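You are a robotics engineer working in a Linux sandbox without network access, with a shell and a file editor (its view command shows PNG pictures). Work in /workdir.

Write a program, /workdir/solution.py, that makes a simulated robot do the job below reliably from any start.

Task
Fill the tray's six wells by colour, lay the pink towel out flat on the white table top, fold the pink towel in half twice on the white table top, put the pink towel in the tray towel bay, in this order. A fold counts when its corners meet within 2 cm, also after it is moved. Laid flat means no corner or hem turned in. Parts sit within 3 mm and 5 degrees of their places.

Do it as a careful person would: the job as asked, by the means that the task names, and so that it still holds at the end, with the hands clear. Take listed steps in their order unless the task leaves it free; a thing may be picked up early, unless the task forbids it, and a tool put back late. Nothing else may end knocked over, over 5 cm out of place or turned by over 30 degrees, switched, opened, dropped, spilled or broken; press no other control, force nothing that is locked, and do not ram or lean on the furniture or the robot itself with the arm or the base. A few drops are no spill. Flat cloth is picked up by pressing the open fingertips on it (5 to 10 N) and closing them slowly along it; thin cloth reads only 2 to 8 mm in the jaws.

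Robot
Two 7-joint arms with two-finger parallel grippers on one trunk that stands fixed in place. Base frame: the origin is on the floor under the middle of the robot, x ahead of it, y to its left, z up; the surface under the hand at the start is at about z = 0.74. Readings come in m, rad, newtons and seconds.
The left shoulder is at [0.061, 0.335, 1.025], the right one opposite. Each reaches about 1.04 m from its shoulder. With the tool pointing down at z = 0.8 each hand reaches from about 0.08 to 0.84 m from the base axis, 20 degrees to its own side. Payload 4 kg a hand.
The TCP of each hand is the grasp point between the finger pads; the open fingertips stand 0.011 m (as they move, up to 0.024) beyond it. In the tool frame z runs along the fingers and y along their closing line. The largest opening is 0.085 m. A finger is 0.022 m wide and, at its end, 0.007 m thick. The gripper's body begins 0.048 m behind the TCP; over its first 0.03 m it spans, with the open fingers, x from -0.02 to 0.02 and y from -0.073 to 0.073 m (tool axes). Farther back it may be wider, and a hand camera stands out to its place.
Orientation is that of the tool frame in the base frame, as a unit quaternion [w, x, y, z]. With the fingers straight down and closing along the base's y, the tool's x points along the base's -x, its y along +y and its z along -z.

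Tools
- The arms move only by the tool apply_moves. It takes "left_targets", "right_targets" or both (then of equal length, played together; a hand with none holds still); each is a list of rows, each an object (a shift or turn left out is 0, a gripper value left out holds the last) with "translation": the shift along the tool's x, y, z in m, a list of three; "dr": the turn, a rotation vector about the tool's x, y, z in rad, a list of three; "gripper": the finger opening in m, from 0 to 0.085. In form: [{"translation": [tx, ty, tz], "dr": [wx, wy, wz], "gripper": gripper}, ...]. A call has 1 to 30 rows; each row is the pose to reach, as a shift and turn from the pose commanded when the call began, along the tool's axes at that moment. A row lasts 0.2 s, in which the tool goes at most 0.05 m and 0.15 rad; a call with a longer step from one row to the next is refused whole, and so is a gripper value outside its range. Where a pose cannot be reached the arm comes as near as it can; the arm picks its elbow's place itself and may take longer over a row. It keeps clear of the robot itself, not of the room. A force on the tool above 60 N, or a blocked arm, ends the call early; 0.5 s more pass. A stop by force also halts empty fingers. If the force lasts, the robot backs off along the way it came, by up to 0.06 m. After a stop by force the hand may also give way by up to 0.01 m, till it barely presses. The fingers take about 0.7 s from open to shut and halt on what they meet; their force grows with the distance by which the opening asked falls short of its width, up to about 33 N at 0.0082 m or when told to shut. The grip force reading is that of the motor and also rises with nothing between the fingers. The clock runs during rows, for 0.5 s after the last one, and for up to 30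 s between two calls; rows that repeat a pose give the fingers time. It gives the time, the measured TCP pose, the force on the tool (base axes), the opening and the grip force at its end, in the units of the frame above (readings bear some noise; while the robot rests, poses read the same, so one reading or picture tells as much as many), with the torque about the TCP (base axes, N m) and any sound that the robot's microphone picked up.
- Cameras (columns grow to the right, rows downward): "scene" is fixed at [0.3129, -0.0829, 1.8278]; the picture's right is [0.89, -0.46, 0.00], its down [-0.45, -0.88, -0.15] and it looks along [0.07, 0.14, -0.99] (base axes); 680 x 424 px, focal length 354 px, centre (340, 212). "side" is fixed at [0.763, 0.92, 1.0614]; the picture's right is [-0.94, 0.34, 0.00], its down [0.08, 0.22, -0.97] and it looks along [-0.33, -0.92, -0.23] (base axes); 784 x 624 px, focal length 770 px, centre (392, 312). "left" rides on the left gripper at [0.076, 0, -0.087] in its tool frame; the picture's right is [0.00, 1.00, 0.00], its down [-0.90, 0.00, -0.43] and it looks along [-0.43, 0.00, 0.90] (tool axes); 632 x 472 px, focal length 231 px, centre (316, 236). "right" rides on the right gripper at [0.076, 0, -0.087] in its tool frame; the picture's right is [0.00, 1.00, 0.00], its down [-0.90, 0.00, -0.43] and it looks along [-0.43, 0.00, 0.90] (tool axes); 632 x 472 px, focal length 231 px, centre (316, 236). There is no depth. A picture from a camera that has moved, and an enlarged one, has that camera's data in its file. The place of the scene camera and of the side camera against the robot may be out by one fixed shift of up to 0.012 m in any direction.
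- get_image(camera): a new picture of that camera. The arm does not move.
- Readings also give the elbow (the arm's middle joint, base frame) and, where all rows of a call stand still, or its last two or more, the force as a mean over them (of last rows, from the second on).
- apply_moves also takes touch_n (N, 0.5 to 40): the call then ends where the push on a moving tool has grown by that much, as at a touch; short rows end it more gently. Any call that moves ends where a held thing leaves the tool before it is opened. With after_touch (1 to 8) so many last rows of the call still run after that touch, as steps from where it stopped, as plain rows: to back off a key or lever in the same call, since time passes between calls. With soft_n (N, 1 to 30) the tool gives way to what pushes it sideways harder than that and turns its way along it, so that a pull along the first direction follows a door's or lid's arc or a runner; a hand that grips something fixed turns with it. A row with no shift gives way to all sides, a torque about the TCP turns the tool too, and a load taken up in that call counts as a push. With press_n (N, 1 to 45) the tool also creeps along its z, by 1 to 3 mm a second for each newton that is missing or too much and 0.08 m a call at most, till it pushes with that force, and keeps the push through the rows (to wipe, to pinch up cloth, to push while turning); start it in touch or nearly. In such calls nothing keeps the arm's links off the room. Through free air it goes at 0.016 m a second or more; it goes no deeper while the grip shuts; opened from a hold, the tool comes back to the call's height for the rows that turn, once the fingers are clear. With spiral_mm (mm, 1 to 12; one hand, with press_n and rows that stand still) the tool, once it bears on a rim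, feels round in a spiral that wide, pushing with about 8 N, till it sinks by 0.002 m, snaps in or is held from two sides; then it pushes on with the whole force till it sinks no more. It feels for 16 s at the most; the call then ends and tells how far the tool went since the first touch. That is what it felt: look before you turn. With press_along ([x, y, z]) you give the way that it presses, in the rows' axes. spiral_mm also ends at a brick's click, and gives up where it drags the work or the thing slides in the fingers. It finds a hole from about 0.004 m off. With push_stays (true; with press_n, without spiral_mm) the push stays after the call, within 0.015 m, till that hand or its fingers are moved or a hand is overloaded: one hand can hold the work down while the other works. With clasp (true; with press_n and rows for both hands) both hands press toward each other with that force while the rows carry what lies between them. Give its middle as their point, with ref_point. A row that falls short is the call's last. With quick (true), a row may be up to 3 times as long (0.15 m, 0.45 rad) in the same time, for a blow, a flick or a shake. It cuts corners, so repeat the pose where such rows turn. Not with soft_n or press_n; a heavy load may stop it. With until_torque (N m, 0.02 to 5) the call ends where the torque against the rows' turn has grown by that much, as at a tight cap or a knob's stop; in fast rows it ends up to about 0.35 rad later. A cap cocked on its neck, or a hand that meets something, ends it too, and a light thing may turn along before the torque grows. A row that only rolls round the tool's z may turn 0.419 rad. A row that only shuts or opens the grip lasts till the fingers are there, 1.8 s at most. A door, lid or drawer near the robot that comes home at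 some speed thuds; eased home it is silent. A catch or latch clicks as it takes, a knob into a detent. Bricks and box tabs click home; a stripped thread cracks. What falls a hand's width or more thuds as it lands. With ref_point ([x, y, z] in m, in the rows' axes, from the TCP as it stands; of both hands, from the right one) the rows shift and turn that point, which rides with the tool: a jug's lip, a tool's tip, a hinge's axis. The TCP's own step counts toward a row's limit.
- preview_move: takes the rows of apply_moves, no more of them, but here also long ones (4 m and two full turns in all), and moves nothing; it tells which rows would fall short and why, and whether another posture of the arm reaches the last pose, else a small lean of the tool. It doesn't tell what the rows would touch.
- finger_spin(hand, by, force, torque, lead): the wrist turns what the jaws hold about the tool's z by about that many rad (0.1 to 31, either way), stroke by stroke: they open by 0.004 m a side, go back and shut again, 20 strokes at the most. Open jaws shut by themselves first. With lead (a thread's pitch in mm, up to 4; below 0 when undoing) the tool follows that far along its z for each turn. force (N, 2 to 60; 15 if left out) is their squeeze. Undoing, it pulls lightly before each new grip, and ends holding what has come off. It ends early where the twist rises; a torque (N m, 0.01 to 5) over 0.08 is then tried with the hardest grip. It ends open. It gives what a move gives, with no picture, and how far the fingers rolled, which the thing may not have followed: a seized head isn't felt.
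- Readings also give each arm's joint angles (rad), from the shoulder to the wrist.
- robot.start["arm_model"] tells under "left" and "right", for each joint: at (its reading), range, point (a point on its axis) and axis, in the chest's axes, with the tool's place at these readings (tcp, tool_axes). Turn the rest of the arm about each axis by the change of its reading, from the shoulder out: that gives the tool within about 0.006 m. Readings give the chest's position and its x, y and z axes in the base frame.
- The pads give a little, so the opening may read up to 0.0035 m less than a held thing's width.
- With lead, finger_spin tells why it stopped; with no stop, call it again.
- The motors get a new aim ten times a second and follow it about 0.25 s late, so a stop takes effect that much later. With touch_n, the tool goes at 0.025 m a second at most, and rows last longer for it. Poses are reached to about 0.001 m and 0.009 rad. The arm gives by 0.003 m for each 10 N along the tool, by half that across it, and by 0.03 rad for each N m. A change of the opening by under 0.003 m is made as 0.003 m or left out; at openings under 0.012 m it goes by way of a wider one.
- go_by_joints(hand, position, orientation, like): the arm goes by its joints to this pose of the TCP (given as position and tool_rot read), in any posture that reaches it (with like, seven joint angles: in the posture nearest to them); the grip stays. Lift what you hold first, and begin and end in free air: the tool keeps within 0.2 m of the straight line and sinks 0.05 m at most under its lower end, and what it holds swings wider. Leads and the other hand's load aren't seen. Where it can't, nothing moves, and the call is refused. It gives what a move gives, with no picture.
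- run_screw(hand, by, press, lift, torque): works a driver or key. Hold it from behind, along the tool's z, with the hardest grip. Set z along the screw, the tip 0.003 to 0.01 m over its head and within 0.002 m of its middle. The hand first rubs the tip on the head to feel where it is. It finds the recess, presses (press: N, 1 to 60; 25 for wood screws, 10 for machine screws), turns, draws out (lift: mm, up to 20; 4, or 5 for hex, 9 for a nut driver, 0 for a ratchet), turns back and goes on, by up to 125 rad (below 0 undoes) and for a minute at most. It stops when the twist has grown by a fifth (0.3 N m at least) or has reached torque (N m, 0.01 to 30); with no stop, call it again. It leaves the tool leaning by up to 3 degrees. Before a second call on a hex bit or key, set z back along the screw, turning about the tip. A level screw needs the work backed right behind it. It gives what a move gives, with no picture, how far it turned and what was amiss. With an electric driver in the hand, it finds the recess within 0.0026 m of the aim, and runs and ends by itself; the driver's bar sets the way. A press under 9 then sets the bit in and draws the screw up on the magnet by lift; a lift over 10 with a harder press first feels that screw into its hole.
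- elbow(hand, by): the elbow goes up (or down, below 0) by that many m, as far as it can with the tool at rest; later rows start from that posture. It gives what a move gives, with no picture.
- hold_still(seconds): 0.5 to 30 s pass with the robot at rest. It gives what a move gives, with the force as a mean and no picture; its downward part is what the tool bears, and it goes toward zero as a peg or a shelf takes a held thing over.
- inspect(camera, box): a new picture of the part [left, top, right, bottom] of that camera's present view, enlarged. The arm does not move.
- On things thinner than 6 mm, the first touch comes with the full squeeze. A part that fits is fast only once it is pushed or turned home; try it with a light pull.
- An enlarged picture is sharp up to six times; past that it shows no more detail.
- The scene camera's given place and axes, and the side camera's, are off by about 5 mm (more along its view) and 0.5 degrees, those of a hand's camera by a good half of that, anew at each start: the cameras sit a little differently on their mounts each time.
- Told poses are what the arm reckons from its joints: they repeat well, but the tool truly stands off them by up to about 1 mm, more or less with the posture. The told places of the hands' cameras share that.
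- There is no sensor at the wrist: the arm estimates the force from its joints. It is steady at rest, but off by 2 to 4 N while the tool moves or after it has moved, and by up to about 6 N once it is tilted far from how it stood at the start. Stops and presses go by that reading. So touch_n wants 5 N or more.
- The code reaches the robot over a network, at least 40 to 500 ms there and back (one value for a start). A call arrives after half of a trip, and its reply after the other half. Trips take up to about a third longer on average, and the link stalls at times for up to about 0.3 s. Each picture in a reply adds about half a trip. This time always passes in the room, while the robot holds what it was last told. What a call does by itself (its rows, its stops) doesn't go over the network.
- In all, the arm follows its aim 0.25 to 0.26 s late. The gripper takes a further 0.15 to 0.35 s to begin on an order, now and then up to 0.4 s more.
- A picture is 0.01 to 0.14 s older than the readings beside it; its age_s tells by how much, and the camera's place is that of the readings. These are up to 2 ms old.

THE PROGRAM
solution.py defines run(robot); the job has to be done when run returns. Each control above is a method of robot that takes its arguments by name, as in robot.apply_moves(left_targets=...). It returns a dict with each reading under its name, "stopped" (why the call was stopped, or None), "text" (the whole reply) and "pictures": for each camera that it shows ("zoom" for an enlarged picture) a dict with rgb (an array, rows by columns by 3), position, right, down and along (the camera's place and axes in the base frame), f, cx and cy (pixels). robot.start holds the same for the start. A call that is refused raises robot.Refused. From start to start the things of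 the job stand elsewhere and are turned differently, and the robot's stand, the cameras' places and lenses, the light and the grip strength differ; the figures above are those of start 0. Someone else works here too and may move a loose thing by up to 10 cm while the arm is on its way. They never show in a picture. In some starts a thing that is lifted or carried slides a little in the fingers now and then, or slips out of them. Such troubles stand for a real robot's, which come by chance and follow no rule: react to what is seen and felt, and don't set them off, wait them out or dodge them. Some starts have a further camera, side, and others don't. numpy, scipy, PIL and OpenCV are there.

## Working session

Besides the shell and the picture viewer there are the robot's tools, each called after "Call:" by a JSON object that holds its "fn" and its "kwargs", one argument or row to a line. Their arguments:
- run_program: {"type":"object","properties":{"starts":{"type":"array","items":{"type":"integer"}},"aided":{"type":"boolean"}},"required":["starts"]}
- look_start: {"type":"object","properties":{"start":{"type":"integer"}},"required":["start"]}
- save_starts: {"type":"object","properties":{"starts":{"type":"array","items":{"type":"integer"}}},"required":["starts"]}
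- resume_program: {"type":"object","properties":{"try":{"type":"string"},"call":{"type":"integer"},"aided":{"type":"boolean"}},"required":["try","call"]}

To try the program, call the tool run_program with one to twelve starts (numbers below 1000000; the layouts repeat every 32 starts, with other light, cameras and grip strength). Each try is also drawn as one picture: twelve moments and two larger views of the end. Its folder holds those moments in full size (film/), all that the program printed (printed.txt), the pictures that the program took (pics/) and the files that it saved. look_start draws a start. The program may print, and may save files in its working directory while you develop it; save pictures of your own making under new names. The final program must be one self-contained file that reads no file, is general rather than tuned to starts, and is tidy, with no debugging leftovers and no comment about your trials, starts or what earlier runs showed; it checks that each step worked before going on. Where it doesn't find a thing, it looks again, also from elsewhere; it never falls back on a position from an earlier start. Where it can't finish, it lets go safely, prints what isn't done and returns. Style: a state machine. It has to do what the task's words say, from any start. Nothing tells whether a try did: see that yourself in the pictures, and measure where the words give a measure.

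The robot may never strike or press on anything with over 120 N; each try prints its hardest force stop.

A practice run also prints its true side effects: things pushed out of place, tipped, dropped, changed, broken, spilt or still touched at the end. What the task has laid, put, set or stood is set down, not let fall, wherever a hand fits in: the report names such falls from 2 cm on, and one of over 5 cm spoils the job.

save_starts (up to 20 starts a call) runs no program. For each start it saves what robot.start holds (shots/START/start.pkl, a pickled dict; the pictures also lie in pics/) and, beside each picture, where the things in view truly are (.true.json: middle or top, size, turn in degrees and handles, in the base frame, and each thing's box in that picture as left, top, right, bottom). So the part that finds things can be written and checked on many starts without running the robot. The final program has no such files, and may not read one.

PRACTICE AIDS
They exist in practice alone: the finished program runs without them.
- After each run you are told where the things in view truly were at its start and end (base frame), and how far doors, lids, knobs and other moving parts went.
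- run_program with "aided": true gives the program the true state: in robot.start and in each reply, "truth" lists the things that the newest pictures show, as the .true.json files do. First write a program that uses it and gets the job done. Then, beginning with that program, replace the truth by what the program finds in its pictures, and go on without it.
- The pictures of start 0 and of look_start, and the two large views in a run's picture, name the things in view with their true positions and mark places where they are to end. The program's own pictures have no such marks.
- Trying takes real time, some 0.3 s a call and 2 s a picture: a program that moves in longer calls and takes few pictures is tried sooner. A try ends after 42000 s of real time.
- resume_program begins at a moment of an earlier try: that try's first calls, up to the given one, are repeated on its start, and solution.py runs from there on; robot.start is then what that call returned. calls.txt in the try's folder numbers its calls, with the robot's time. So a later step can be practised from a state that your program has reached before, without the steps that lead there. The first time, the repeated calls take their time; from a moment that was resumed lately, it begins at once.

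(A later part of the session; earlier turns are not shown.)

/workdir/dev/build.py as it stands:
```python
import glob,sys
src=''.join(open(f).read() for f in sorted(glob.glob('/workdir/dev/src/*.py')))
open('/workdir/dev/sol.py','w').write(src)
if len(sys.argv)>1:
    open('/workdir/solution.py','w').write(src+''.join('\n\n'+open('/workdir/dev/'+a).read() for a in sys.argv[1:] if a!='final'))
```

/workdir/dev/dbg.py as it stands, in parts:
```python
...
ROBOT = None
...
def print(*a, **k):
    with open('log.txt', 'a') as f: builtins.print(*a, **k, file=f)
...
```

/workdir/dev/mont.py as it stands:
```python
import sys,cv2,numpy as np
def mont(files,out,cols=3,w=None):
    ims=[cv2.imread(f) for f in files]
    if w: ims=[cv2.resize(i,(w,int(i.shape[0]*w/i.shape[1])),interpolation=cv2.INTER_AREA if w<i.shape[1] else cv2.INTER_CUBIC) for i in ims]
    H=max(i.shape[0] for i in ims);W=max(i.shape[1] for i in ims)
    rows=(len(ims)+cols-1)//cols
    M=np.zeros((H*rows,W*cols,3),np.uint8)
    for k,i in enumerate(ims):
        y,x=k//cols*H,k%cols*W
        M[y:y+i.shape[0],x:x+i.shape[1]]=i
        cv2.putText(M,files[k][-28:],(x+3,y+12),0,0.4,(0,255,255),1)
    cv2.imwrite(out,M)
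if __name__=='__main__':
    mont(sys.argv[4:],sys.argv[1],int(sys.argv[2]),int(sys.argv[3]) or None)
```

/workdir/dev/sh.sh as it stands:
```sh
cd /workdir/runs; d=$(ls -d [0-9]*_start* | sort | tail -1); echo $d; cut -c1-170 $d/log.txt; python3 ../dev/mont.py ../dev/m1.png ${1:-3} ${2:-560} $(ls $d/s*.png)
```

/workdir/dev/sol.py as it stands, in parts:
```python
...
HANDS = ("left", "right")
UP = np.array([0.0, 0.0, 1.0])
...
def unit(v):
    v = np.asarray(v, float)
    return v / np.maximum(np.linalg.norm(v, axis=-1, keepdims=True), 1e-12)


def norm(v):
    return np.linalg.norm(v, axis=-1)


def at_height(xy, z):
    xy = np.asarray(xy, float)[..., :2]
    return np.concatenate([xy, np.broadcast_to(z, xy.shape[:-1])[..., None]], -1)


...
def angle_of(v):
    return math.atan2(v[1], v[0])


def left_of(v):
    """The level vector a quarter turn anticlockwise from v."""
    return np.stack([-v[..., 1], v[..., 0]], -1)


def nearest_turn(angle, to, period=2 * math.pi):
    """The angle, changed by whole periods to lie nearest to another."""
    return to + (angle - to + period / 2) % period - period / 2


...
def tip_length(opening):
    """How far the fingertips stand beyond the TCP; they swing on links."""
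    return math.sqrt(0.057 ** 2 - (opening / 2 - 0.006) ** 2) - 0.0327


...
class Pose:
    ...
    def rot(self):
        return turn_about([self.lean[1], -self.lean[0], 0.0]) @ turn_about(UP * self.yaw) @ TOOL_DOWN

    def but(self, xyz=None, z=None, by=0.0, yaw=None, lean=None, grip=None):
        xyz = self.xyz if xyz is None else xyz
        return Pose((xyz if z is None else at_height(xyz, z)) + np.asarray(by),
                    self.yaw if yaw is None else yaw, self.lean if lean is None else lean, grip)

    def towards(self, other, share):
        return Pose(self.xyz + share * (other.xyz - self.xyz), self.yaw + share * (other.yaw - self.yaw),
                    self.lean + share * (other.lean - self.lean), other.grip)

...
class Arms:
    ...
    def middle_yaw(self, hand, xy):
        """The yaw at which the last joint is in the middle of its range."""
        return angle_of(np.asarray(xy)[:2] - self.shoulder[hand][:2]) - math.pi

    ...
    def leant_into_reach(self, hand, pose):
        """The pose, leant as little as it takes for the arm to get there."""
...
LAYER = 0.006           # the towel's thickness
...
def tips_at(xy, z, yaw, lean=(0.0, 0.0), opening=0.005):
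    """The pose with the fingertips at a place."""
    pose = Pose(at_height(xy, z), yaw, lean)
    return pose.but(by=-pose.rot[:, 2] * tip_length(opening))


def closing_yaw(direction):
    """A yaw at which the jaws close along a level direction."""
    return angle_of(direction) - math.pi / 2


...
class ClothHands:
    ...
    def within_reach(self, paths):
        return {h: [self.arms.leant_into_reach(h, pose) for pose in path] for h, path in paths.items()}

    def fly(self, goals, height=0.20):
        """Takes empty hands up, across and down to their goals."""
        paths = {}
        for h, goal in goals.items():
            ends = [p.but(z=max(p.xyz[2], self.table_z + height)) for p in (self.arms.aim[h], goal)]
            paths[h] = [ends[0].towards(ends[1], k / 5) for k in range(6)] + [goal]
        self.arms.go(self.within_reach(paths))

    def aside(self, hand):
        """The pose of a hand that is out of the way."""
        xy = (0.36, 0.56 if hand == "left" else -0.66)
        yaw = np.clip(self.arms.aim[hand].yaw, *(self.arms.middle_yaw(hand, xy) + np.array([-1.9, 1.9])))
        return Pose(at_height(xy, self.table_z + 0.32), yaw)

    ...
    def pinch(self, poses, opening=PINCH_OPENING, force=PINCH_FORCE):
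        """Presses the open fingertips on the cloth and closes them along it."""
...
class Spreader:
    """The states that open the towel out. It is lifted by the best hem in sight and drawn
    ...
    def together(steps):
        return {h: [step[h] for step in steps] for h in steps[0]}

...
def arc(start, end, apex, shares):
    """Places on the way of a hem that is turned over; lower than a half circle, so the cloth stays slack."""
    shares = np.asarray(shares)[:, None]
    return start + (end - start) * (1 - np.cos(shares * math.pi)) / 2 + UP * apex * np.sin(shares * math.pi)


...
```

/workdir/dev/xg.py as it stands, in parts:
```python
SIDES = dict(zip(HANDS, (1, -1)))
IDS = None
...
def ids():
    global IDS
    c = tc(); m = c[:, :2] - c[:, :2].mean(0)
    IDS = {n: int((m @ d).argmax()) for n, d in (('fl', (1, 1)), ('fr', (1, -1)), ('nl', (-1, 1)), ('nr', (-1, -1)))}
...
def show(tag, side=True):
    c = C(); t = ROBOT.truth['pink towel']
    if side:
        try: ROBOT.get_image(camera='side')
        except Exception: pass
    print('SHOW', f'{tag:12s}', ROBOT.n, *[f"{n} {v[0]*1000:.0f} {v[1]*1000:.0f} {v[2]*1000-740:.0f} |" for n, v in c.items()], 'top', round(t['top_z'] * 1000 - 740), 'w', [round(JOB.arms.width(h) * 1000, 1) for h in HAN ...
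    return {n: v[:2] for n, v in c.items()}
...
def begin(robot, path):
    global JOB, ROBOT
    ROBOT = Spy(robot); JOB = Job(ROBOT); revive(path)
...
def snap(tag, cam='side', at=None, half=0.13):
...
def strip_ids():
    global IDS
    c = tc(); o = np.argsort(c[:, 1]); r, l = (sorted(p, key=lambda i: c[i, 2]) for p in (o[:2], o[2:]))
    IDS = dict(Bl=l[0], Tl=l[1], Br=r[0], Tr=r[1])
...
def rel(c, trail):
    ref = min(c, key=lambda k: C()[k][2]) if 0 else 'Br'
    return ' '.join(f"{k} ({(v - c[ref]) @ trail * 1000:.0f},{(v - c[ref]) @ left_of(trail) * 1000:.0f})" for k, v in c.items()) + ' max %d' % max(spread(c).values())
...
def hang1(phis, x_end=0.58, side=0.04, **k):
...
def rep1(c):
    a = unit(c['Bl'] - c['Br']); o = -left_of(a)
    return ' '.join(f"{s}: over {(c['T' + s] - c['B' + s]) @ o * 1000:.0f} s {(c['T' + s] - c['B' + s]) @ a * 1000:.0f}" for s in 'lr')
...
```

```bash
cd /workdir/runs; for r in 019 020 021 022 023 024 031 032 036; do echo "== $r"; f=${r}_start18/log.txt; [ -f $f ] || f=${r}_start18/printed.txt; cut -c1-220 $f | grep -v -e '^ *$' | tail -9; done
```

```text
== 019
over t 313.4 | l [0.3608, 0.3595, 1.0509] F[0.3, -0.3, -0.7] w0.0404 g0.1 | r [0.4694, -0.2163, 0.7844] F[1.3, 0.0, -0.6] w0.0084 g18.7 
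over own [[0.394, -0.077, 0.75], [0.424, -0.085, 0.743], [0.417, -0.067, 0.743], [0.418, -0.057, 0.745]] open 0.25 top 0.785 sides [0.032 0.019 0.01  0.032] {}
held rel [[-19, -5, 5], [11, -13, -2], [4, 5, -2], [5, 15, 0]] maxxy 31 max3 32 top 0.785
over own [[0.394, -0.077, 0.75], [0.424, -0.085, 0.743], [0.417, -0.067, 0.743], [0.418, -0.056, 0.745]] open 0.25 top 0.785 sides [0.032 0.019 0.011 0.032] {}
open t 315.1 | l [0.3608, 0.3594, 1.0509] F[0.4, -0.2, -0.7] w0.0404 g0.0 | r [0.4698, -0.216, 0.7889] F[1.3, 0.5, -0.4] w0.0304 g0.1 
free own [[0.394, -0.076, 0.751], [0.424, -0.084, 0.743], [0.417, -0.066, 0.743], [0.418, -0.056, 0.745]] open 0.27 top 0.783 sides [0.032 0.019 0.01  0.032] {}
free own [[0.394, -0.076, 0.751], [0.424, -0.084, 0.743], [0.417, -0.066, 0.743], [0.418, -0.056, 0.745]] open 0.27 top 0.783 sides [0.032 0.019 0.01  0.032] {}
free rel [[-19, -5, 5], [11, -13, -3], [4, 5, -3], [5, 15, -1]] maxxy 31 max3 32 top 0.783
free own [[0.394, -0.076, 0.751], [0.424, -0.084, 0.743], [0.417, -0.066, 0.743], [0.418, -0.056, 0.745]] open 0.27 top 0.783 sides [0.032 0.019 0.01  0.032] {}
== 020
hang own [[0.707, -0.107, 0.768], [0.704, -0.143, 0.767], [0.7, -0.171, 0.786], [0.715, -0.091, 0.772]] open 0.1 top 0.932 sides [0.036 0.034 0.083 0.018] {}
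hang rel [[1, 21, -5], [-2, -15, -6], [-6, -43, 13], [9, 37, -1]] maxxy 81 max3 83 top 0.932
over t 314.7 | l [0.4, 0.2996, 0.9999] F[0.0, -0.5, -1.3] w0.0224 g0.0 | r [0.6348, -0.2198, 0.7835] F[1.0, 0.6, 1.2] w0.008 g18.1 
over own [[0.72, -0.059, 0.754], [0.709, -0.082, 0.743], [0.708, -0.111, 0.743], [0.728, -0.065, 0.763]] open 0.27 top 0.782 sides [0.028 0.029 0.054 0.013] {}
held rel [[4, 20, 3], [-7, -3, -8], [-8, -32, -8], [12, 14, 12]] maxxy 53 max3 54 top 0.782
open t 316.1 | l [0.4, 0.2996, 0.9999] F[0.1, -0.4, -1.2] w0.0224 g0.1 | r [0.6349, -0.2195, 0.7881] F[1.3, -0.2, -0.6] w0.03 g0.1 
free own [[0.72, -0.059, 0.753], [0.709, -0.082, 0.743], [0.708, -0.111, 0.743], [0.728, -0.065, 0.763]] open 0.28 top 0.772 sides [0.027 0.029 0.054 0.014] {}
free own [[0.72, -0.059, 0.753], [0.709, -0.082, 0.743], [0.708, -0.111, 0.743], [0.728, -0.065, 0.763]] open 0.28 top 0.772 sides [0.027 0.029 0.054 0.014] {}
free rel [[4, 20, 3], [-7, -3, -7], [-8, -32, -7], [12, 14, 13]] maxxy 53 max3 54 top 0.772
== 021
mid own [[0.747, -0.042, 0.754], [0.702, -0.266, 0.746], [0.71, -0.27, 0.753], [0.693, -0.07, 0.862]] open 0.38 top 0.877 sides [0.229 0.011 0.228 0.124] {}
over t 313.5 | l [0.4001, 0.2991, 1.0002] F[0.0, -1.5, -1.4] w0.0224 g0.1 | r [0.6309, -0.2676, 0.787] F[0.7, -0.1, -0.3] w0.0044 g24.6 
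over own [[0.74, -0.139, 0.75], [0.703, -0.267, 0.743], [0.711, -0.27, 0.749], [0.7, -0.248, 0.788]] open 0.29 top 0.798 sides [0.133 0.01  0.046 0.122] {}
held rel [[26, 92, -8], [-11, -36, -15], [-3, -39, -9], [-14, -17, 30]] maxxy 134 max3 134 top 0.798
over own [[0.74, -0.139, 0.75], [0.703, -0.267, 0.743], [0.711, -0.27, 0.749], [0.7, -0.248, 0.789]] open 0.29 top 0.798 sides [0.133 0.01  0.047 0.122] {}
open t 315.1 | l [0.4001, 0.2992, 1.0001] F[0.1, -1.6, -1.4] w0.0224 g0.0 | r [0.631, -0.2676, 0.7916] F[1.4, 0.6, -0.5] w0.0304 g0.1 
free own [[0.74, -0.139, 0.75], [0.703, -0.267, 0.744], [0.71, -0.27, 0.75], [0.692, -0.298, 0.743]] open 0.32 top 0.794 sides [0.133 0.01  0.034 0.166] {}
free own [[0.74, -0.139, 0.75], [0.703, -0.267, 0.744], [0.71, -0.27, 0.75], [0.692, -0.298, 0.743]] open 0.32 top 0.794 sides [0.133 0.01  0.034 0.166] {}
free rel [[29, 104, 3], [-8, -24, -3], [-1, -27, 3], [-19, -54, -4]] maxxy 166 max3 166 top 0.794
== 022
mid own [[0.705, -0.095, 0.844], [0.705, -0.269, 0.746], [0.712, -0.272, 0.753], [0.719, -0.096, 0.851]] open 0.3 top 0.876 sides [0.2   0.01  0.202 0.016] {}
over t 313.9 | l [0.4002, 0.2989, 1.0001] F[-0.3, -1.1, -0.5] w0.0224 g0.0 | r [0.6557, -0.2466, 0.7873] F[1.1, 1.2, 0.1] w0.0076 g22.5 
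over own [[0.699, -0.204, 0.769], [0.705, -0.269, 0.745], [0.713, -0.272, 0.751], [0.712, -0.209, 0.776]] open 0.24 top 0.806 sides [0.07  0.01  0.068 0.016] {}
held rel [[-8, 34, 9], [-2, -31, -15], [6, -34, -9], [5, 30, 16]] maxxy 69 max3 72 top 0.806
over own [[0.699, -0.204, 0.77], [0.705, -0.269, 0.745], [0.713, -0.272, 0.751], [0.712, -0.209, 0.776]] open 0.24 top 0.806 sides [0.07  0.01  0.068 0.015] {}
open t 315.5 | l [0.4002, 0.2991, 1.0] F[-0.3, -1.1, -0.5] w0.0224 g0.2 | r [0.6556, -0.2467, 0.7913] F[0.9, 1.4, -0.5] w0.0304 g0.0 
free own [[0.694, -0.283, 0.757], [0.705, -0.269, 0.743], [0.713, -0.272, 0.749], [0.702, -0.299, 0.743]] open 0.28 top 0.781 sides [0.023 0.01  0.03  0.023] {}
free own [[0.694, -0.283, 0.757], [0.705, -0.269, 0.743], [0.713, -0.272, 0.749], [0.702, -0.299, 0.743]] open 0.28 top 0.781 sides [0.023 0.01  0.03  0.023] {}
free rel [[-10, -2, 9], [1, 12, -5], [9, 9, 1], [-2, -18, -5]] maxxy 30 max3 30 top 0.781
== 023
pressed t 322.4 | l [0.4, 0.2993, 1.0001] F[-2.0, -3.1, -1.5] w0.0224 g0.1 | r [0.6453, -0.2088, 0.7761] F[0.2, 0.9, 3.7] w0.0504 g0.2 
closed t 324.2 | l [0.4, 0.2994, 1.0001] F[-2.0, -3.1, -1.5] w0.0224 g0.1 | r [0.6475, -0.2086, 0.7782] F[3.5, 0.4, 9.6] w0.0149 g24.1 
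pinched own [[0.691, -0.27, 0.759], [0.704, -0.265, 0.743], [0.711, -0.269, 0.75], [0.698, -0.289, 0.743]] open 0.24 top 0.78 sides [0.021 0.011 0.025 0.026] {}
pinched rel [[-10, 3, 10], [3, 8, -6], [10, 4, 1], [-3, -16, -6]] maxxy 25 max3 26 top 0.78
up t 325.9 | l [0.4002, 0.2993, 1.0] F[-1.5, -3.0, -1.9] w0.0224 g0.1 | r [0.6455, -0.2094, 0.8711] F[1.5, -0.4, 0.3] w0.0128 g22.3 
hang own [[0.7, -0.249, 0.816], [0.692, -0.232, 0.777], [0.709, -0.243, 0.789], [0.708, -0.25, 0.788]] open 0.13 top 0.869 sides [0.043 0.024 0.007 0.029] {}
hang rel [[-2, -6, 23], [-10, 11, -15], [7, 1, -3], [6, -7, -4]] maxxy 24 max3 43 top 0.869
hang own [[0.7, -0.251, 0.818], [0.69, -0.238, 0.778], [0.708, -0.249, 0.791], [0.707, -0.255, 0.79]] open 0.14 top 0.869 sides [0.043 0.025 0.006 0.029] {}
   REACH 12 ['right hand out of reach, approached as far as the arm can: row 12 (row 12: the arm would meet the other arm; short by 0.019 m and 0.0 rad)']
== 024
hang rel [[-4, 10, 20], [-4, 5, -25], [3, -7, -3], [6, -8, 7]] maxxy 20 max3 45 top 0.931
down t 334.5 | l [0.401, 0.6196, 1.0514] F[1.4, -0.6, 0.1] w0.0224 g0.1 | r [0.4084, 0.1838, 0.7868] F[0.3, 1.0, 9.6] w0.0149 g24.8 
down own [[0.449, 0.166, 0.785], [0.43, 0.161, 0.747], [0.457, 0.152, 0.759], [0.455, 0.146, 0.772]] open 0.23 top 0.791 sides [0.043 0.031 0.014 0.025] {}
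down rel [[1, 10, 19], [-18, 5, -19], [9, -4, -7], [7, -10, 6]] maxxy 29 max3 43 top 0.791
open t 336.1 | l [0.4011, 0.6196, 1.0513] F[1.4, -0.7, 0.2] w0.0224 g0.1 | r [0.4076, 0.1818, 0.7836] F[0.3, 0.1, 1.4] w0.0496 g0.0 
free own [[0.454, 0.158, 0.769], [0.424, 0.167, 0.751], [0.46, 0.147, 0.748], [0.462, 0.143, 0.753]] open 0.25 top 0.791 sides [0.036 0.041 0.007 0.023] {}
free own [[0.454, 0.158, 0.769], [0.424, 0.167, 0.751], [0.46, 0.147, 0.748], [0.462, 0.143, 0.753]] open 0.25 top 0.791 sides [0.036 0.041 0.007 0.023] {}
free own [[0.454, 0.158, 0.769], [0.424, 0.167, 0.751], [0.46, 0.147, 0.748], [0.462, 0.143, 0.753]] open 0.25 top 0.791 sides [0.036 0.041 0.007 0.023] {}
free rel [[4, 4, 14], [-26, 13, -4], [10, -7, -7], [12, -11, -2]] maxxy 45 max3 45 top 0.791
== 031
[ 381.0] displacement left [-1.  1.] 0.0012 1.0
[ 381.0] displacement right [-12.  12.] 0.2555 0.982
first fold: the towel is not where it was
[ 381.0] == put down None
[ 381.0] == look at towel None
   KEEP 7 relief call 115 1.0 [[0.649, -0.237, 0.749], [0.339, -0.253, 0.747], [0.331, 0.064, 0.743], [0.644, 0.074, 0.746]]
[ 390.5] relief [ 0.4881 -0.0903] area 0.0999 corners 4 flat True
given up in first fold
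calls 115
== 032
   TELL held2 61 [[0.361, -0.254, 0.746], [0.361, -0.238, 0.743], [0.298, -0.034, 0.747], [0.334, -0.182, 0.778]] [[0.3606, 0.5596, 1.0606], [0.4033, -0.1981, 0.7887]] [0.0396, 0.0048]
[ 354.7] == check second fold None
   KEEP 3 relief call 75 0.37 [[0.361, -0.255, 0.745], [0.361, -0.238, 0.743], [0.298, -0.034, 0.747], [0.354, -0.248, 0.759]]
[ 364.8] == stow None
[ 375.2] pinched {'left': 0.0136}
   TELL carried 82 [[0.343, 0.226, 0.888], [0.345, 0.238, 0.892], [0.263, 0.259, 0.773], [0.34, 0.225, 0.912]] [[0.3828, 0.2564, 0.9331], [0.3597, -0.6595, 1.0613]] [0.0108, 0.03]
[ 385.4] == check bay None
   KEEP 4 relief call 97 0.27 [[0.34, 0.125, 0.748], [0.329, 0.171, 0.748], [0.267, 0.278, 0.774], [0.335, 0.125, 0.755]]
calls 97
== 036
SHOW strip        2 Bl 348 66 3 | Tl 341 63 5 | Br 354 -252 3 | Tr 342 -250 12 | top 31 w [22.0, 22.0]
[ 325.0] pinched {'right': 0.01}
SHOW pinched      8 Bl 350 57 3 | Tl 354 62 11 | Br 351 -234 3 | Tr 339 -233 12 | top 31 w [22.0, 10.0]
SHOW top          10 Bl 349 -85 101 | Tl 351 -71 121 | Br 351 -235 3 | Tr 339 -233 12 | top 140 w [22.0, 9.2]
SHOW held         14 Bl 349 -163 27 | Tl 352 -174 46 | Br 351 -234 3 | Tr 339 -232 12 | top 67 w [22.0, 8.0]
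   tips [ 0.3945 -0.1864  0.775 ]
SHOW open         22 Bl 342 -171 27 | Tl 338 -185 32 | Br 351 -234 3 | Tr 339 -233 12 | top 58 w [84.8, 30.0]
{'BlTl': 15, 'BlBr': 64, 'BlTr': 62, 'TlBr': 51, 'TlTr': 48, 'BrTr': 12}
```

```bash
cd /workdir/dev; cat >> xg.py <<'EOF'
def relay1(oL=0.014, oR=-0.005, s=-0.0095, landing=0.02, zend=0.03, inset=0.008, side=0.016, lean=0.0, opening=0.04, up=0.07, pics=True):
    cloth, arms, tz = JOB.cloth, JOB.arms, 0.74
    c = show('strip', False)
    a = unit(c['Tl'] - c['Tr']); o = -left_of(a)
    spots = {h: c['T' + h[0]] - inset * o - sd * side * a for h, sd in SIDES.items()}
    yaws = {h: nearest_turn(closing_yaw(o), arms.middle_yaw(h, sum(c.values()) / 4), math.pi) for h in HANDS}
    cloth.pinch({h: arms.leant_into_reach(h, tips_at(spots[h], tz + 2 * LAYER, yaws[h], opening=opening)) for h in HANDS}, opening)
    show('pinched', False)
    def go(*steps, **k): arms.go(cloth.within_reach(Spreader.together(steps)), **k)
    go({h: tips_at(spots[h] - 0.005 * o, tz + 0.04, yaws[h]) for h in HANDS}, {h: tips_at(spots[h] - 0.03 * o, tz + up + 0.012, yaws[h]) for h in HANDS}, speed=0.15, rest=1)
    c = show('up', False)
    if pics: snap('up', half=0.2)
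    a = unit(c['Bl'] - c['Br']); o = -left_of(a)
    width = norm(spots['left'] - spots['right'])
    goal = {'left': c['Bl'] + oL * o, 'right': c['Br'] + oR * o}
    a2 = unit(goal['left'] - goal['right']); mid = (goal['left'] + goal['right']) / 2 + s * a
    ends = {h: mid + sd * width / 2 * a2 - landing * o for h, sd in SIDES.items()}
    go({h: tips_at(ends[h] - 0.01 * o, tz + zend + 0.025, yaws[h], -lean * o) for h in HANDS}, {h: tips_at(ends[h], tz + zend, yaws[h], -lean * o) for h in HANDS}, speed=0.1)
    print('   held', rep1(show('held', False)), 'lean', [arms.aim[h].lean for h in HANDS])
    if pics: snap('held', half=0.2)
    arms.go({h: arms.aim[h].but(grip=0.05) for h in HANDS})
    arms.go(cloth.within_reach({h: [arms.aim[h].but(by=-0.05 * arms.aim[h].rot[:, 2])] for h in HANDS}))
    c = show('laid', False); print('RESULT', (oL, oR, s), rep1(c), 'beyond tips', [round((c['T' + h[0]] - ends[h]) @ o * 1000) for h in HANDS])
    if pics: snap('laid', half=0.2)
EOF
cat > e31.py <<'EOF'
def run(robot):
    import glob
    begin(robot, glob.glob('/workdir/runs/034_start18/k0*')[0] if 0 else glob.glob('/workdir/runs/030_start18/k05*')[0]); strip_ids()
    relay1(zend=0.03)
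    relay1(zend=0.02, pics=False)
EOF
python3 build.py dbg.py xg.py e31.py
```

```text
(no output)
```

Call:
{"fn": "resume_program", "kwargs": {
  "try": "038_start18",
  "call": 259,
  "aided": true
}}

```text
start 18: the program ran to its end; ended at 395 s after 34 calls; force stops 0; side effects: none; picture: runs/043_start18/film.png
truly, at the start (base frame, m): green mask cup middle [0.57, 0.319, 0.763], turned -73.0 degrees; orange scrub pot middle [0.599, 0.221, 0.765], turned -73.0 degrees; blue toner flask middle [0.617, 0.027, 0.783], turned -94.0 degrees; black charcoal tub middle [0.512, 0.017, 0.766], turned 38.0 degrees; red balm stick middle [0.565, 0.097, 0.771], turned 84.0 degrees; purple face roller middle [0.81, 0.39, 0.796], turned 39.0 degrees; pink towel middle [0.79, 0.198, 0.759], its own corners [[0.803, 0.211, 0.743], [0.9, 0.153, 0.748], [0.688, 0.125, 0.743], [0.773, 0.325, 0.744]], 36% lying open; white table top top [0.608, -0.256, 0.74], turned 90.0 degrees; tray towel bay top [0.39, 0.225, 0.745], turned 90.0 degrees; roller holder middle [0.648, 0.393, 0.753], turned -90.0 degrees; facial tray middle [0.39, 0.269, 0.752], turned -90.0 degrees
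truly, at the end (base frame, m): green mask cup middle [0.463, 0.373, 0.768], turned -74.0 degrees; orange scrub pot middle [0.402, 0.392, 0.77], turned -44.0 degrees; blue toner flask middle [0.36, 0.35, 0.788], turned -93.0 degrees; black charcoal tub middle [0.305, 0.366, 0.771], turned 68.0 degrees; red balm stick middle [0.341, 0.398, 0.776], turned 144.0 degrees; purple face roller middle [0.411, 0.344, 0.801], turned 0.0 degrees; pink towel middle [0.686, -0.078, 0.747], its own corners [[0.765, -0.227, 0.744], [0.755, -0.22, 0.743], [0.748, 0.079, 0.746], [0.771, 0.073, 0.752]], 50% lying open; white table top top [0.608, -0.256, 0.74], turned 90.0 degrees; tray towel bay top [0.39, 0.224, 0.745], turned 90.0 degrees; roller holder middle [0.648, 0.393, 0.753], turned -90.0 degrees; facial tray middle [0.39, 0.268, 0.752], turned -90.0 degrees
```

```bash
cd /workdir/dev; bash sh.sh 3 560
```

```text
043_start18
SHOW strip        2 Bl 713 71 7 | Tl 723 72 16 | Br 714 -242 3 | Tr 722 -245 12 | top 25 w [25.6, 26.0]
[ 373.1] pinched {'left': 0.006, 'right': 0.004}
SHOW pinched      8 Bl 717 66 11 | Tl 716 63 31 | Br 725 -242 2 | Tr 716 -240 20 | top 31 w [6.0, 4.0]
SHOW up           10 Bl 685 69 79 | Tl 685 67 99 | Br 744 -216 3 | Tr 684 -239 92 | top 99 w [4.0, 3.6]
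SHOW held         14 Bl 683 68 34 | Tl 682 66 53 | Br 745 -215 3 | Tr 723 -237 44 | top 53 w [4.0, 3.6]
   held l: over -1 s -2 r: over -26 s -17 lean [array([ 0.0175, -0.0087]), array([0.0206, 0.0031])]
SHOW laid         19 Bl 727 75 11 | Tl 741 67 18 | Br 745 -215 3 | Tr 753 -235 9 | top 19 w [50.4, 50.4]
RESULT (0.014, -0.005, -0.0095) l: over 13 s -9 r: over 7 s -20 beyond tips [61, 30]
SHOW strip        22 Bl 727 75 11 | Tl 741 67 18 | Br 745 -215 3 | Tr 753 -235 9 | top 19 w [50.4, 50.4]
[ 387.4] pinched {'left': 0.0027, 'right': 0.004}
SHOW pinched      27 Bl 750 73 6 | Tl 735 51 23 | Br 752 -215 1 | Tr 748 -233 7 | top 23 w [2.7, 4.0]
SHOW up           29 Bl 749 79 8 | Tl 704 52 94 | Br 756 -218 3 | Tr 716 -235 80 | top 94 w [2.7, 3.6]
SHOW held         31 Bl 747 79 4 | Tl 743 57 37 | Br 756 -218 3 | Tr 734 -228 20 | top 37 w [2.7, 3.6]
   held l: over -5 s -22 r: over -22 s -9 lean [array([ 0.0918, -0.0382]), array([0.0192, 0.0056])]
SHOW laid         34 Bl 748 79 6 | Tl 771 73 12 | Br 755 -220 3 | Tr 765 -227 4 | top 27 w [49.6, 50.0]
RESULT (0.014, -0.005, -0.0095) l: over 23 s -7 r: over 10 s -7 beyond tips [29, 33]
```

View /workdir/dev/m1.png

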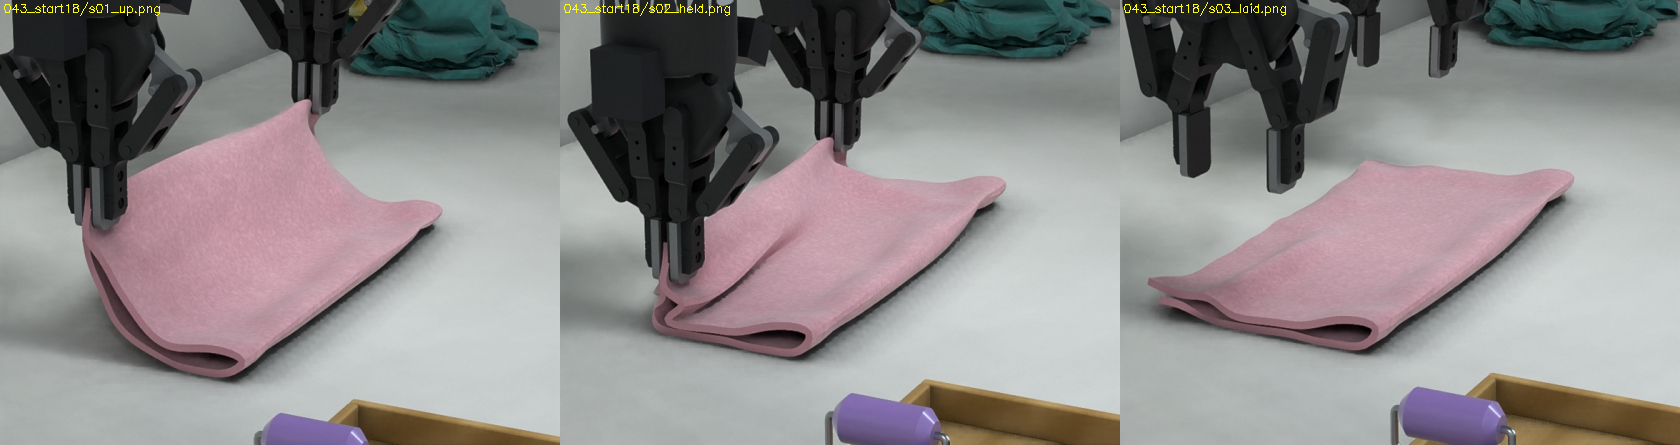

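```bash
cd /workdir
cd dev; cat > e31.py <<'EOF'
def run(robot):
    import glob
    global IDS
    begin(robot, glob.glob('/workdir/runs/030_start18/k05*')[0]); ids()
    hang1([0.5], x_end=0.48, lean_end=0.5)
    strip_ids()
    relay1(zend=0.024, landing=0.031, inset=0.004)
    print('CALL', ROBOT.n)
EOF
python3 build.py dbg.py xg.py e31.py
```

```text
(no output)
```

Call:
{"fn": "resume_program", "kwargs": {
  "try": "030_start18",
  "call": 219,
  "aided": true
}}

```text
start 18: the program ran to its end; ended at 332 s after 39 calls; force stops 0; side effects: none; picture: runs/044_start18/film.png
truly, at the start (base frame, m): green mask cup middle [0.57, 0.319, 0.763], turned -73.0 degrees; orange scrub pot middle [0.599, 0.221, 0.765], turned -73.0 degrees; blue toner flask middle [0.617, 0.027, 0.783], turned -94.0 degrees; black charcoal tub middle [0.512, 0.017, 0.766], turned 38.0 degrees; red balm stick middle [0.565, 0.097, 0.771], turned 84.0 degrees; purple face roller middle [0.81, 0.39, 0.796], turned 39.0 degrees; pink towel middle [0.79, 0.198, 0.759], its own corners [[0.803, 0.211, 0.743], [0.9, 0.153, 0.748], [0.688, 0.125, 0.743], [0.773, 0.325, 0.744]], 36% lying open; white table top top [0.608, -0.256, 0.74], turned 90.0 degrees; tray towel bay top [0.39, 0.225, 0.745], turned 90.0 degrees; roller holder middle [0.648, 0.393, 0.753], turned -90.0 degrees; facial tray middle [0.39, 0.269, 0.752], turned -90.0 degrees
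truly, at the end (base frame, m): green mask cup middle [0.463, 0.373, 0.768], turned -74.0 degrees; orange scrub pot middle [0.402, 0.392, 0.77], turned -44.0 degrees; blue toner flask middle [0.36, 0.35, 0.788], turned -93.0 degrees; black charcoal tub middle [0.305, 0.366, 0.771], turned 68.0 degrees; red balm stick middle [0.341, 0.398, 0.776], turned 144.0 degrees; purple face roller middle [0.411, 0.344, 0.801], turned 0.0 degrees; pink towel middle [0.556, -0.092, 0.747], its own corners [[0.624, -0.253, 0.749], [0.631, -0.242, 0.743], [0.623, 0.067, 0.747], [0.642, 0.057, 0.752]], 51% lying open; white table top top [0.608, -0.256, 0.74], turned 90.0 degrees; tray towel bay top [0.39, 0.224, 0.745], turned 90.0 degrees; facial tray middle [0.39, 0.268, 0.752], turned -90.0 degrees; roller holder middle [0.648, 0.393, 0.753], turned -90.0 degrees
```

```bash
cd /workdir/dev; bash sh.sh 4 420; tail -3 ../runs/044_start18/calls.txt
```

```text
044_start18
SHOW flat         2 fl 644 74 6 | fr 649 -237 9 | nl 331 64 3 | nr 339 -253 7 | top 10 w [40.4, 40.0]
[ 303.8] pinched {'left': 0.0044, 'right': 0.004}
   hang z {'fl': 38, 'fr': 40, 'nl': 38, 'nr': 41} phi 0.5 l: over 10 s 6 r: over 10 s -0 [4.0, 4.0]
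SHOW folded       16 fl 618 72 15 | fr 622 -245 11 | nl 608 66 6 | nr 613 -245 3 | top 26 w [26.0, 26.0]
    l: over 10 s 6 r: over 9 s -0
SHOW strip        20 Bl 608 66 6 | Tl 618 72 15 | Br 613 -245 3 | Tr 622 -245 11 | top 26 w [26.0, 26.0]
[ 324.4] pinched {'left': 0.0027, 'right': 0.004}
SHOW pinched      26 Bl 621 65 2 | Tl 616 68 21 | Br 627 -241 2 | Tr 620 -237 18 | top 25 w [2.7, 4.0]
SHOW up           28 Bl 622 67 11 | Tl 584 70 93 | Br 630 -242 3 | Tr 588 -238 89 | top 93 w [2.7, 3.6]
SHOW held         32 Bl 623 67 9 | Tl 605 59 41 | Br 630 -242 3 | Tr 595 -248 36 | top 41 w [2.7, 3.6]
   held l: over -18 s -8 r: over -35 s -5 lean [array([ 0.0171, -0.0095]), array([0.0201, 0.0021])]
SHOW laid         37 Bl 623 67 7 | Tl 642 57 12 | Br 631 -242 3 | Tr 624 -253 9 | top 28 w [50.0, 50.4]
RESULT (0.014, -0.005, -0.0095) l: over 19 s -10 r: over -7 s -11 beyond tips [37, 29]
CALL 39
256 331.7 s get_image
257 331.9 s get_image
258 332.0 s inspect
```

View /workdir/dev/m1.png

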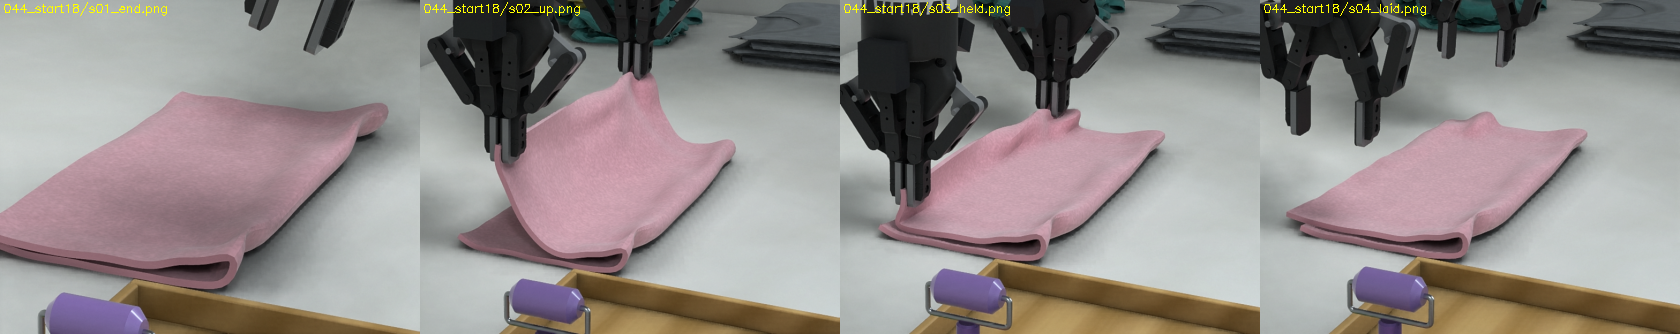

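```bash
cd /workdir
cd dev; cat >> xg.py <<'EOF'
def fold2b(inset=0.018, side=0.055, opening=0.044, apex=0.135, lean=0.96, zend=0.03, landing=0.012, force=7, wide=0.05, lean0=0.0):
    cloth, arms, tz = JOB.cloth, JOB.arms, 0.74
    c = show('strip', False); print('   ', rep1(c))
    left, right = (c['Bl'] + c['Tl']) / 2, (c['Br'] + c['Tr']) / 2
    a = unit(left - right); o = -left_of(a)
    start = left - inset * a - side * o
    yaw = nearest_turn(angle_of(-a), arms.middle_yaw("right", (left + right) / 2))
    take = arms.leant_into_reach("right", tips_at(start, tz + 2 * LAYER, yaw, opening=opening))
    top = tips_at(start - 0.135 * a, tz + apex, yaw, 0.3 * a)
    cloth.fly({"left": cloth.aside("left"), "right": top.but(grip=opening)})
    cloth.pinch({"right": take}, opening, force); show('pinched', False); snap('pinched')
    now = arms.aim["right"]
    rise = arc(now.xyz, at_height(2 * top.xyz - now.xyz, now.xyz[2]), top.xyz[2] - now.xyz[2], np.arange(1, 7) / 12)
    arms.go(cloth.within_reach({"right": [now.towards(top, k / 6).but(xyz=xyz) for k, xyz in enumerate(rise, 1)]}), speed=0.2, rest=1)
    c = show('top', False); snap('top')
    stack = (c['Br'] + c['Tr']) / 2
    end = at_height(stack - side * o + landing * a, tz + zend)
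    tips = top.xyz + top.rot[:, 2] * tip_length(0.005)
    fall = arc(at_height(2 * tips - end, end[2]), end, tips[2] - end[2], np.arange(7, 13) / 12)
    arms.go({"right": [tips_at(xyz, xyz[2], yaw, (0.3 + min(1.0, k / 4) * (lean - 0.3)) * a) for k, xyz in enumerate(fall, 1)]}, speed=0.2)
    print('   ', rel(show('held', False), -a)); print('   tips', end); snap('held')
    arms.go({"right": arms.aim["right"].but(grip=wide)})
    print('   ', rel(show('opened', False), -a))
    now = arms.aim["right"]
    arms.go({"right": [now.but(by=-0.05 * now.rot[:, 2]), tips_at(end[:2] - 0.1 * a, tz + 0.18, yaw)]})
    c = show('folded', False); print('RESULT2', rel(c, -a)); snap('end')
EOF
cat > e31.py <<'EOF'
def run(robot):
    import glob
    begin(robot, glob.glob('/workdir/runs/030_start18/k05*')[0]); strip_ids()
    fold2b()
EOF
python3 build.py dbg.py xg.py e31.py
```

```text
(no output)
```

Call:
{"fn": "resume_program", "kwargs": {
  "try": "044_start18",
  "call": 258,
  "aided": true
}}

```text
start 18: the program ran to its end; ended at 356 s after 24 calls; force stops 0; side effects: none; picture: runs/045_start18/film.png
truly, at the start (base frame, m): green mask cup middle [0.57, 0.319, 0.763], turned -73.0 degrees; orange scrub pot middle [0.599, 0.221, 0.765], turned -73.0 degrees; blue toner flask middle [0.617, 0.027, 0.783], turned -94.0 degrees; black charcoal tub middle [0.512, 0.017, 0.766], turned 38.0 degrees; red balm stick middle [0.565, 0.097, 0.771], turned 84.0 degrees; purple face roller middle [0.81, 0.39, 0.796], turned 39.0 degrees; pink towel middle [0.79, 0.198, 0.759], its own corners [[0.803, 0.211, 0.743], [0.9, 0.153, 0.748], [0.688, 0.125, 0.743], [0.773, 0.325, 0.744]], 36% lying open; white table top top [0.608, -0.256, 0.74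], turned 90.0 degrees; tray towel bay top [0.39, 0.225, 0.745], turned 90.0 degrees; roller holder middle [0.648, 0.393, 0.753], turned -90.0 degrees; facial tray middle [0.39, 0.269, 0.752], turned -90.0 degrees
truly, at the end (base frame, m): green mask cup middle [0.463, 0.373, 0.768], turned -74.0 degrees; orange scrub pot middle [0.402, 0.392, 0.77], turned -44.0 degrees; blue toner flask middle [0.36, 0.35, 0.788], turned -93.0 degrees; black charcoal tub middle [0.305, 0.366, 0.771], turned 68.0 degrees; red balm stick middle [0.341, 0.398, 0.776], turned 144.0 degrees; purple face roller middle [0.411, 0.344, 0.801], turned 0.0 degrees; pink towel middle [0.56, -0.199, 0.755], its own corners [[0.627, -0.253, 0.749], [0.63, -0.243, 0.743], [0.615, -0.303, 0.759], [0.61, -0.322, 0.743]], 26% lying open; white table top top [0.608, -0.256, 0.74], turned 90.0 degrees; tray towel bay top [0.39, 0.224, 0.745], turned 90.0 degrees; facial tray middle [0.39, 0.268, 0.752], turned -90.0 degrees
```

```bash
cd /workdir/dev; bash sh.sh 4 420
```

```text
045_start18
SHOW strip        2 Bl 623 67 7 | Tl 642 57 12 | Br 631 -242 3 | Tr 624 -253 9 | top 28 w [50.0, 50.4]
    l: over 19 s -10 r: over -7 s -11
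[ 345.2] pinched {'right': 0.0096}
SHOW pinched      8 Bl 611 68 6 | Tl 627 57 17 | Br 631 -241 3 | Tr 626 -251 9 | top 29 w [50.0, 9.6]
SHOW top          12 Bl 591 -62 107 | Tl 604 -69 97 | Br 631 -242 3 | Tr 626 -251 9 | top 151 w [50.0, 9.2]
SHOW held         16 Bl 603 -211 47 | Tl 620 -214 39 | Br 631 -242 3 | Tr 628 -252 8 | top 59 w [50.0, 9.2]
    Bl (-31,-28) Tl (-28,-11) Br (0,0) Tr (10,-3) max 48
   tips [ 0.5737 -0.2336  0.77  ]
SHOW opened       20 Bl 607 -214 52 | Tl 627 -219 47 | Br 630 -243 3 | Tr 627 -253 8 | top 66 w [50.0, 49.6]
    Bl (-29,-23) Tl (-24,-3) Br (0,0) Tr (10,-3) max 44
SHOW folded       22 Bl 615 -303 19 | Tl 610 -322 3 | Br 630 -243 3 | Tr 627 -253 9 | top 47 w [50.0, 50.0]
RESULT2 Bl (60,-14) Tl (79,-19) Br (0,0) Tr (10,-3) max 81
```

View /workdir/dev/m1.png

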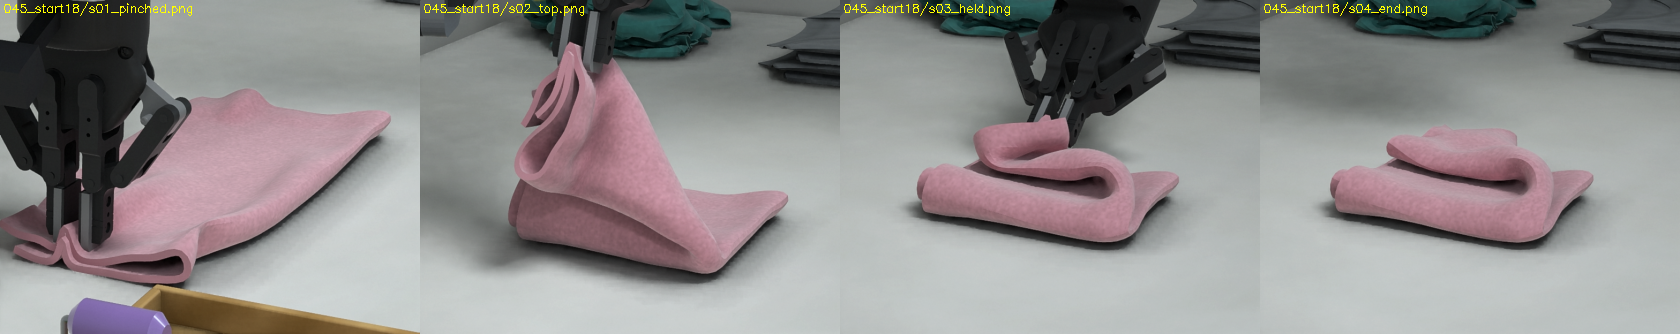

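```bash
cd /workdir
cd dev; cat >> xg.py <<'EOF'
def fold2k(inset=0.030, side=0.050, opening=0.044, apex=0.125, lean=0.96, zend=0.035, landing=0.056, zb=0.027, force=7, pics=True, wide=0.03):
    cloth, arms, tz = JOB.cloth, JOB.arms, 0.74
    c = show('strip', False); print('   ', rep1(c))
    left, right = (c['Bl'] + c['Tl']) / 2, (c['Br'] + c['Tr']) / 2
    a = unit(left - right); o = -left_of(a)
    start = left - inset * a - side * o
    yaw = nearest_turn(closing_yaw(a), arms.middle_yaw("right", (left + right) / 2), math.pi)
    take = arms.leant_into_reach("right", tips_at(start, tz + 2 * LAYER, yaw, opening=opening))
    top = tips_at(start - 0.125 * a, tz + apex, yaw)
    cloth.fly({"left": cloth.aside("left"), "right": top.but(grip=opening)})
    cloth.pinch({"right": take}, opening, force); show('pinched', False)
    now = arms.aim["right"]
    rise = arc(now.xyz, at_height(2 * top.xyz - now.xyz, now.xyz[2]), top.xyz[2] - now.xyz[2], np.arange(1, 7) / 12)
    arms.go(cloth.within_reach({"right": [now.towards(top, k / 6).but(xyz=xyz) for k, xyz in enumerate(rise, 1)]}), speed=0.2, rest=1)
    c = show('top', False)
    if pics: snap('top')
    stack = (c['Br'] + c['Tr']) / 2
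    end = at_height(stack - side * o + landing * a, tz + zend)
    tips = top.xyz - UP * tip_length(0.005)
    fall = arc(at_height(2 * tips - end, end[2]), end, tips[2] - end[2], np.arange(7, 13) / 12)
    arms.go({"right": [tips_at(xyz, xyz[2], yaw, min(1.0, k / 5) * lean * a) for k, xyz in enumerate(fall, 1)]}, speed=0.2)
    print('   ', rel(show('held', False), -a))
    if pics: snap('held')
    arms.go({"right": arms.aim["right"].but(by=UP * 0.004, grip=wide)})
    now = arms.aim["right"]
    arms.go({"right": [now.but(by=-0.05 * now.rot[:, 2]), tips_at(end[:2] - 0.05 * a, tz + 0.12, yaw)]})
    print('RESULT2a', rel(show('open', False), -a))
    if pics: snap('open')
    b0 = end[:2] + 0.055 * a + 0.012 * o
    arms.go({"right": [tips_at(b0, tz + 0.10, yaw).but(grip=0.0), tips_at(b0, tz + zb + 0.004, yaw)]}, speed=0.15)
    if pics: snap('brush0')
    arms.go({"right": [tips_at(b0 - 0.02 * a, tz + zb, yaw), tips_at(b0 - 0.06 * a, tz + zb, yaw)]}, speed=0.08)
    print('   ', rel(show('mid', False), -a))
    if pics: snap('brush1')
    arms.go({"right": [tips_at(b0 - 0.085 * a, tz + zb + 0.004, yaw), tips_at(b0 - 0.10 * a, tz + 0.10, yaw)]}, speed=0.08)
    c = show('folded', False); print('RESULT2', rel(c, -a))
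    if pics: snap('end')
EOF
cat > e31.py <<'EOF'
def run(robot):
    import glob
    begin(robot, glob.glob('/workdir/runs/030_start18/k05*')[0]); strip_ids()
    fold2k()
EOF
python3 build.py dbg.py xg.py e31.py
```

```text
(no output)
```

Call:
{"fn": "resume_program", "kwargs": {
  "try": "044_start18",
  "call": 258,
  "aided": true
}}

```text
start 18: the program ran to its end; ended at 364 s after 32 calls; force stops 0; side effects: none; picture: runs/046_start18/film.png
truly, at the start (base frame, m): green mask cup middle [0.57, 0.319, 0.763], turned -73.0 degrees; orange scrub pot middle [0.599, 0.221, 0.765], turned -73.0 degrees; blue toner flask middle [0.617, 0.027, 0.783], turned -94.0 degrees; black charcoal tub middle [0.512, 0.017, 0.766], turned 38.0 degrees; red balm stick middle [0.565, 0.097, 0.771], turned 84.0 degrees; purple face roller middle [0.81, 0.39, 0.796], turned 39.0 degrees; pink towel middle [0.79, 0.198, 0.759], its own corners [[0.803, 0.211, 0.743], [0.9, 0.153, 0.748], [0.688, 0.125, 0.743], [0.773, 0.325, 0.744]], 36% lying open; white table top top [0.608, -0.256, 0.74], turned 90.0 degrees; tray towel bay top [0.39, 0.225, 0.745], turned 90.0 degrees; roller holder middle [0.648, 0.393, 0.753], turned -90.0 degrees; facial tray middle [0.39, 0.269, 0.752], turned -90.0 degrees
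truly, at the end (base frame, m): green mask cup middle [0.463, 0.373, 0.768], turned -74.0 degrees; orange scrub pot middle [0.402, 0.392, 0.77], turned -44.0 degrees; blue toner flask middle [0.36, 0.35, 0.788], turned -93.0 degrees; black charcoal tub middle [0.305, 0.366, 0.771], turned 68.0 degrees; red balm stick middle [0.341, 0.398, 0.776], turned 144.0 degrees; purple face roller middle [0.411, 0.344, 0.801], turned 0.0 degrees; pink towel middle [0.572, -0.145, 0.752], its own corners [[0.634, -0.238, 0.751], [0.636, -0.229, 0.743], [0.696, -0.08, 0.743], [0.628, -0.239, 0.773]], 34% lying open; white table top top [0.608, -0.256, 0.74], turned 90.0 degrees; tray towel bay top [0.39, 0.224, 0.745], turned 90.0 degrees; facial tray middle [0.39, 0.268, 0.752], turned -90.0 degrees
```

```bash
cd /workdir/dev; bash sh.sh 3 500
```

```text
046_start18
SHOW strip        2 Bl 623 67 7 | Tl 642 57 12 | Br 631 -242 3 | Tr 624 -253 9 | top 28 w [50.0, 50.4]
    l: over 19 s -10 r: over -7 s -11
[ 346.5] pinched {'right': 0.0056}
SHOW pinched      8 Bl 625 56 5 | Tl 634 55 9 | Br 636 -229 3 | Tr 631 -239 9 | top 28 w [50.0, 5.6]
SHOW top          10 Bl 647 39 3 | Tl 628 -73 111 | Br 636 -229 3 | Tr 631 -239 9 | top 138 w [50.0, 4.8]
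SHOW held         14 Bl 674 -21 3 | Tl 636 -160 42 | Br 636 -229 3 | Tr 631 -239 9 | top 59 w [50.0, 4.4]
    Bl (-209,35) Tl (-69,-1) Br (0,0) Tr (10,-5) max 222
SHOW open         19 Bl 674 -21 3 | Tl 635 -173 35 | Br 636 -229 3 | Tr 631 -239 9 | top 46 w [50.0, 30.4]
RESULT2a Bl (-209,35) Tl (-56,-2) Br (0,0) Tr (10,-5) max 222
SHOW mid          26 Bl 687 -48 3 | Tl 626 -204 50 | Br 636 -229 3 | Tr 631 -239 10 | top 50 w [50.0, 0.0]
    Bl (-182,48) Tl (-25,-10) Br (0,0) Tr (10,-5) max 199
SHOW folded       30 Bl 696 -80 3 | Tl 628 -239 33 | Br 636 -229 3 | Tr 634 -238 11 | top 43 w [50.0, 0.0]
RESULT2 Bl (-150,58) Tl (10,-8) Br (0,0) Tr (9,-2) max 173
```

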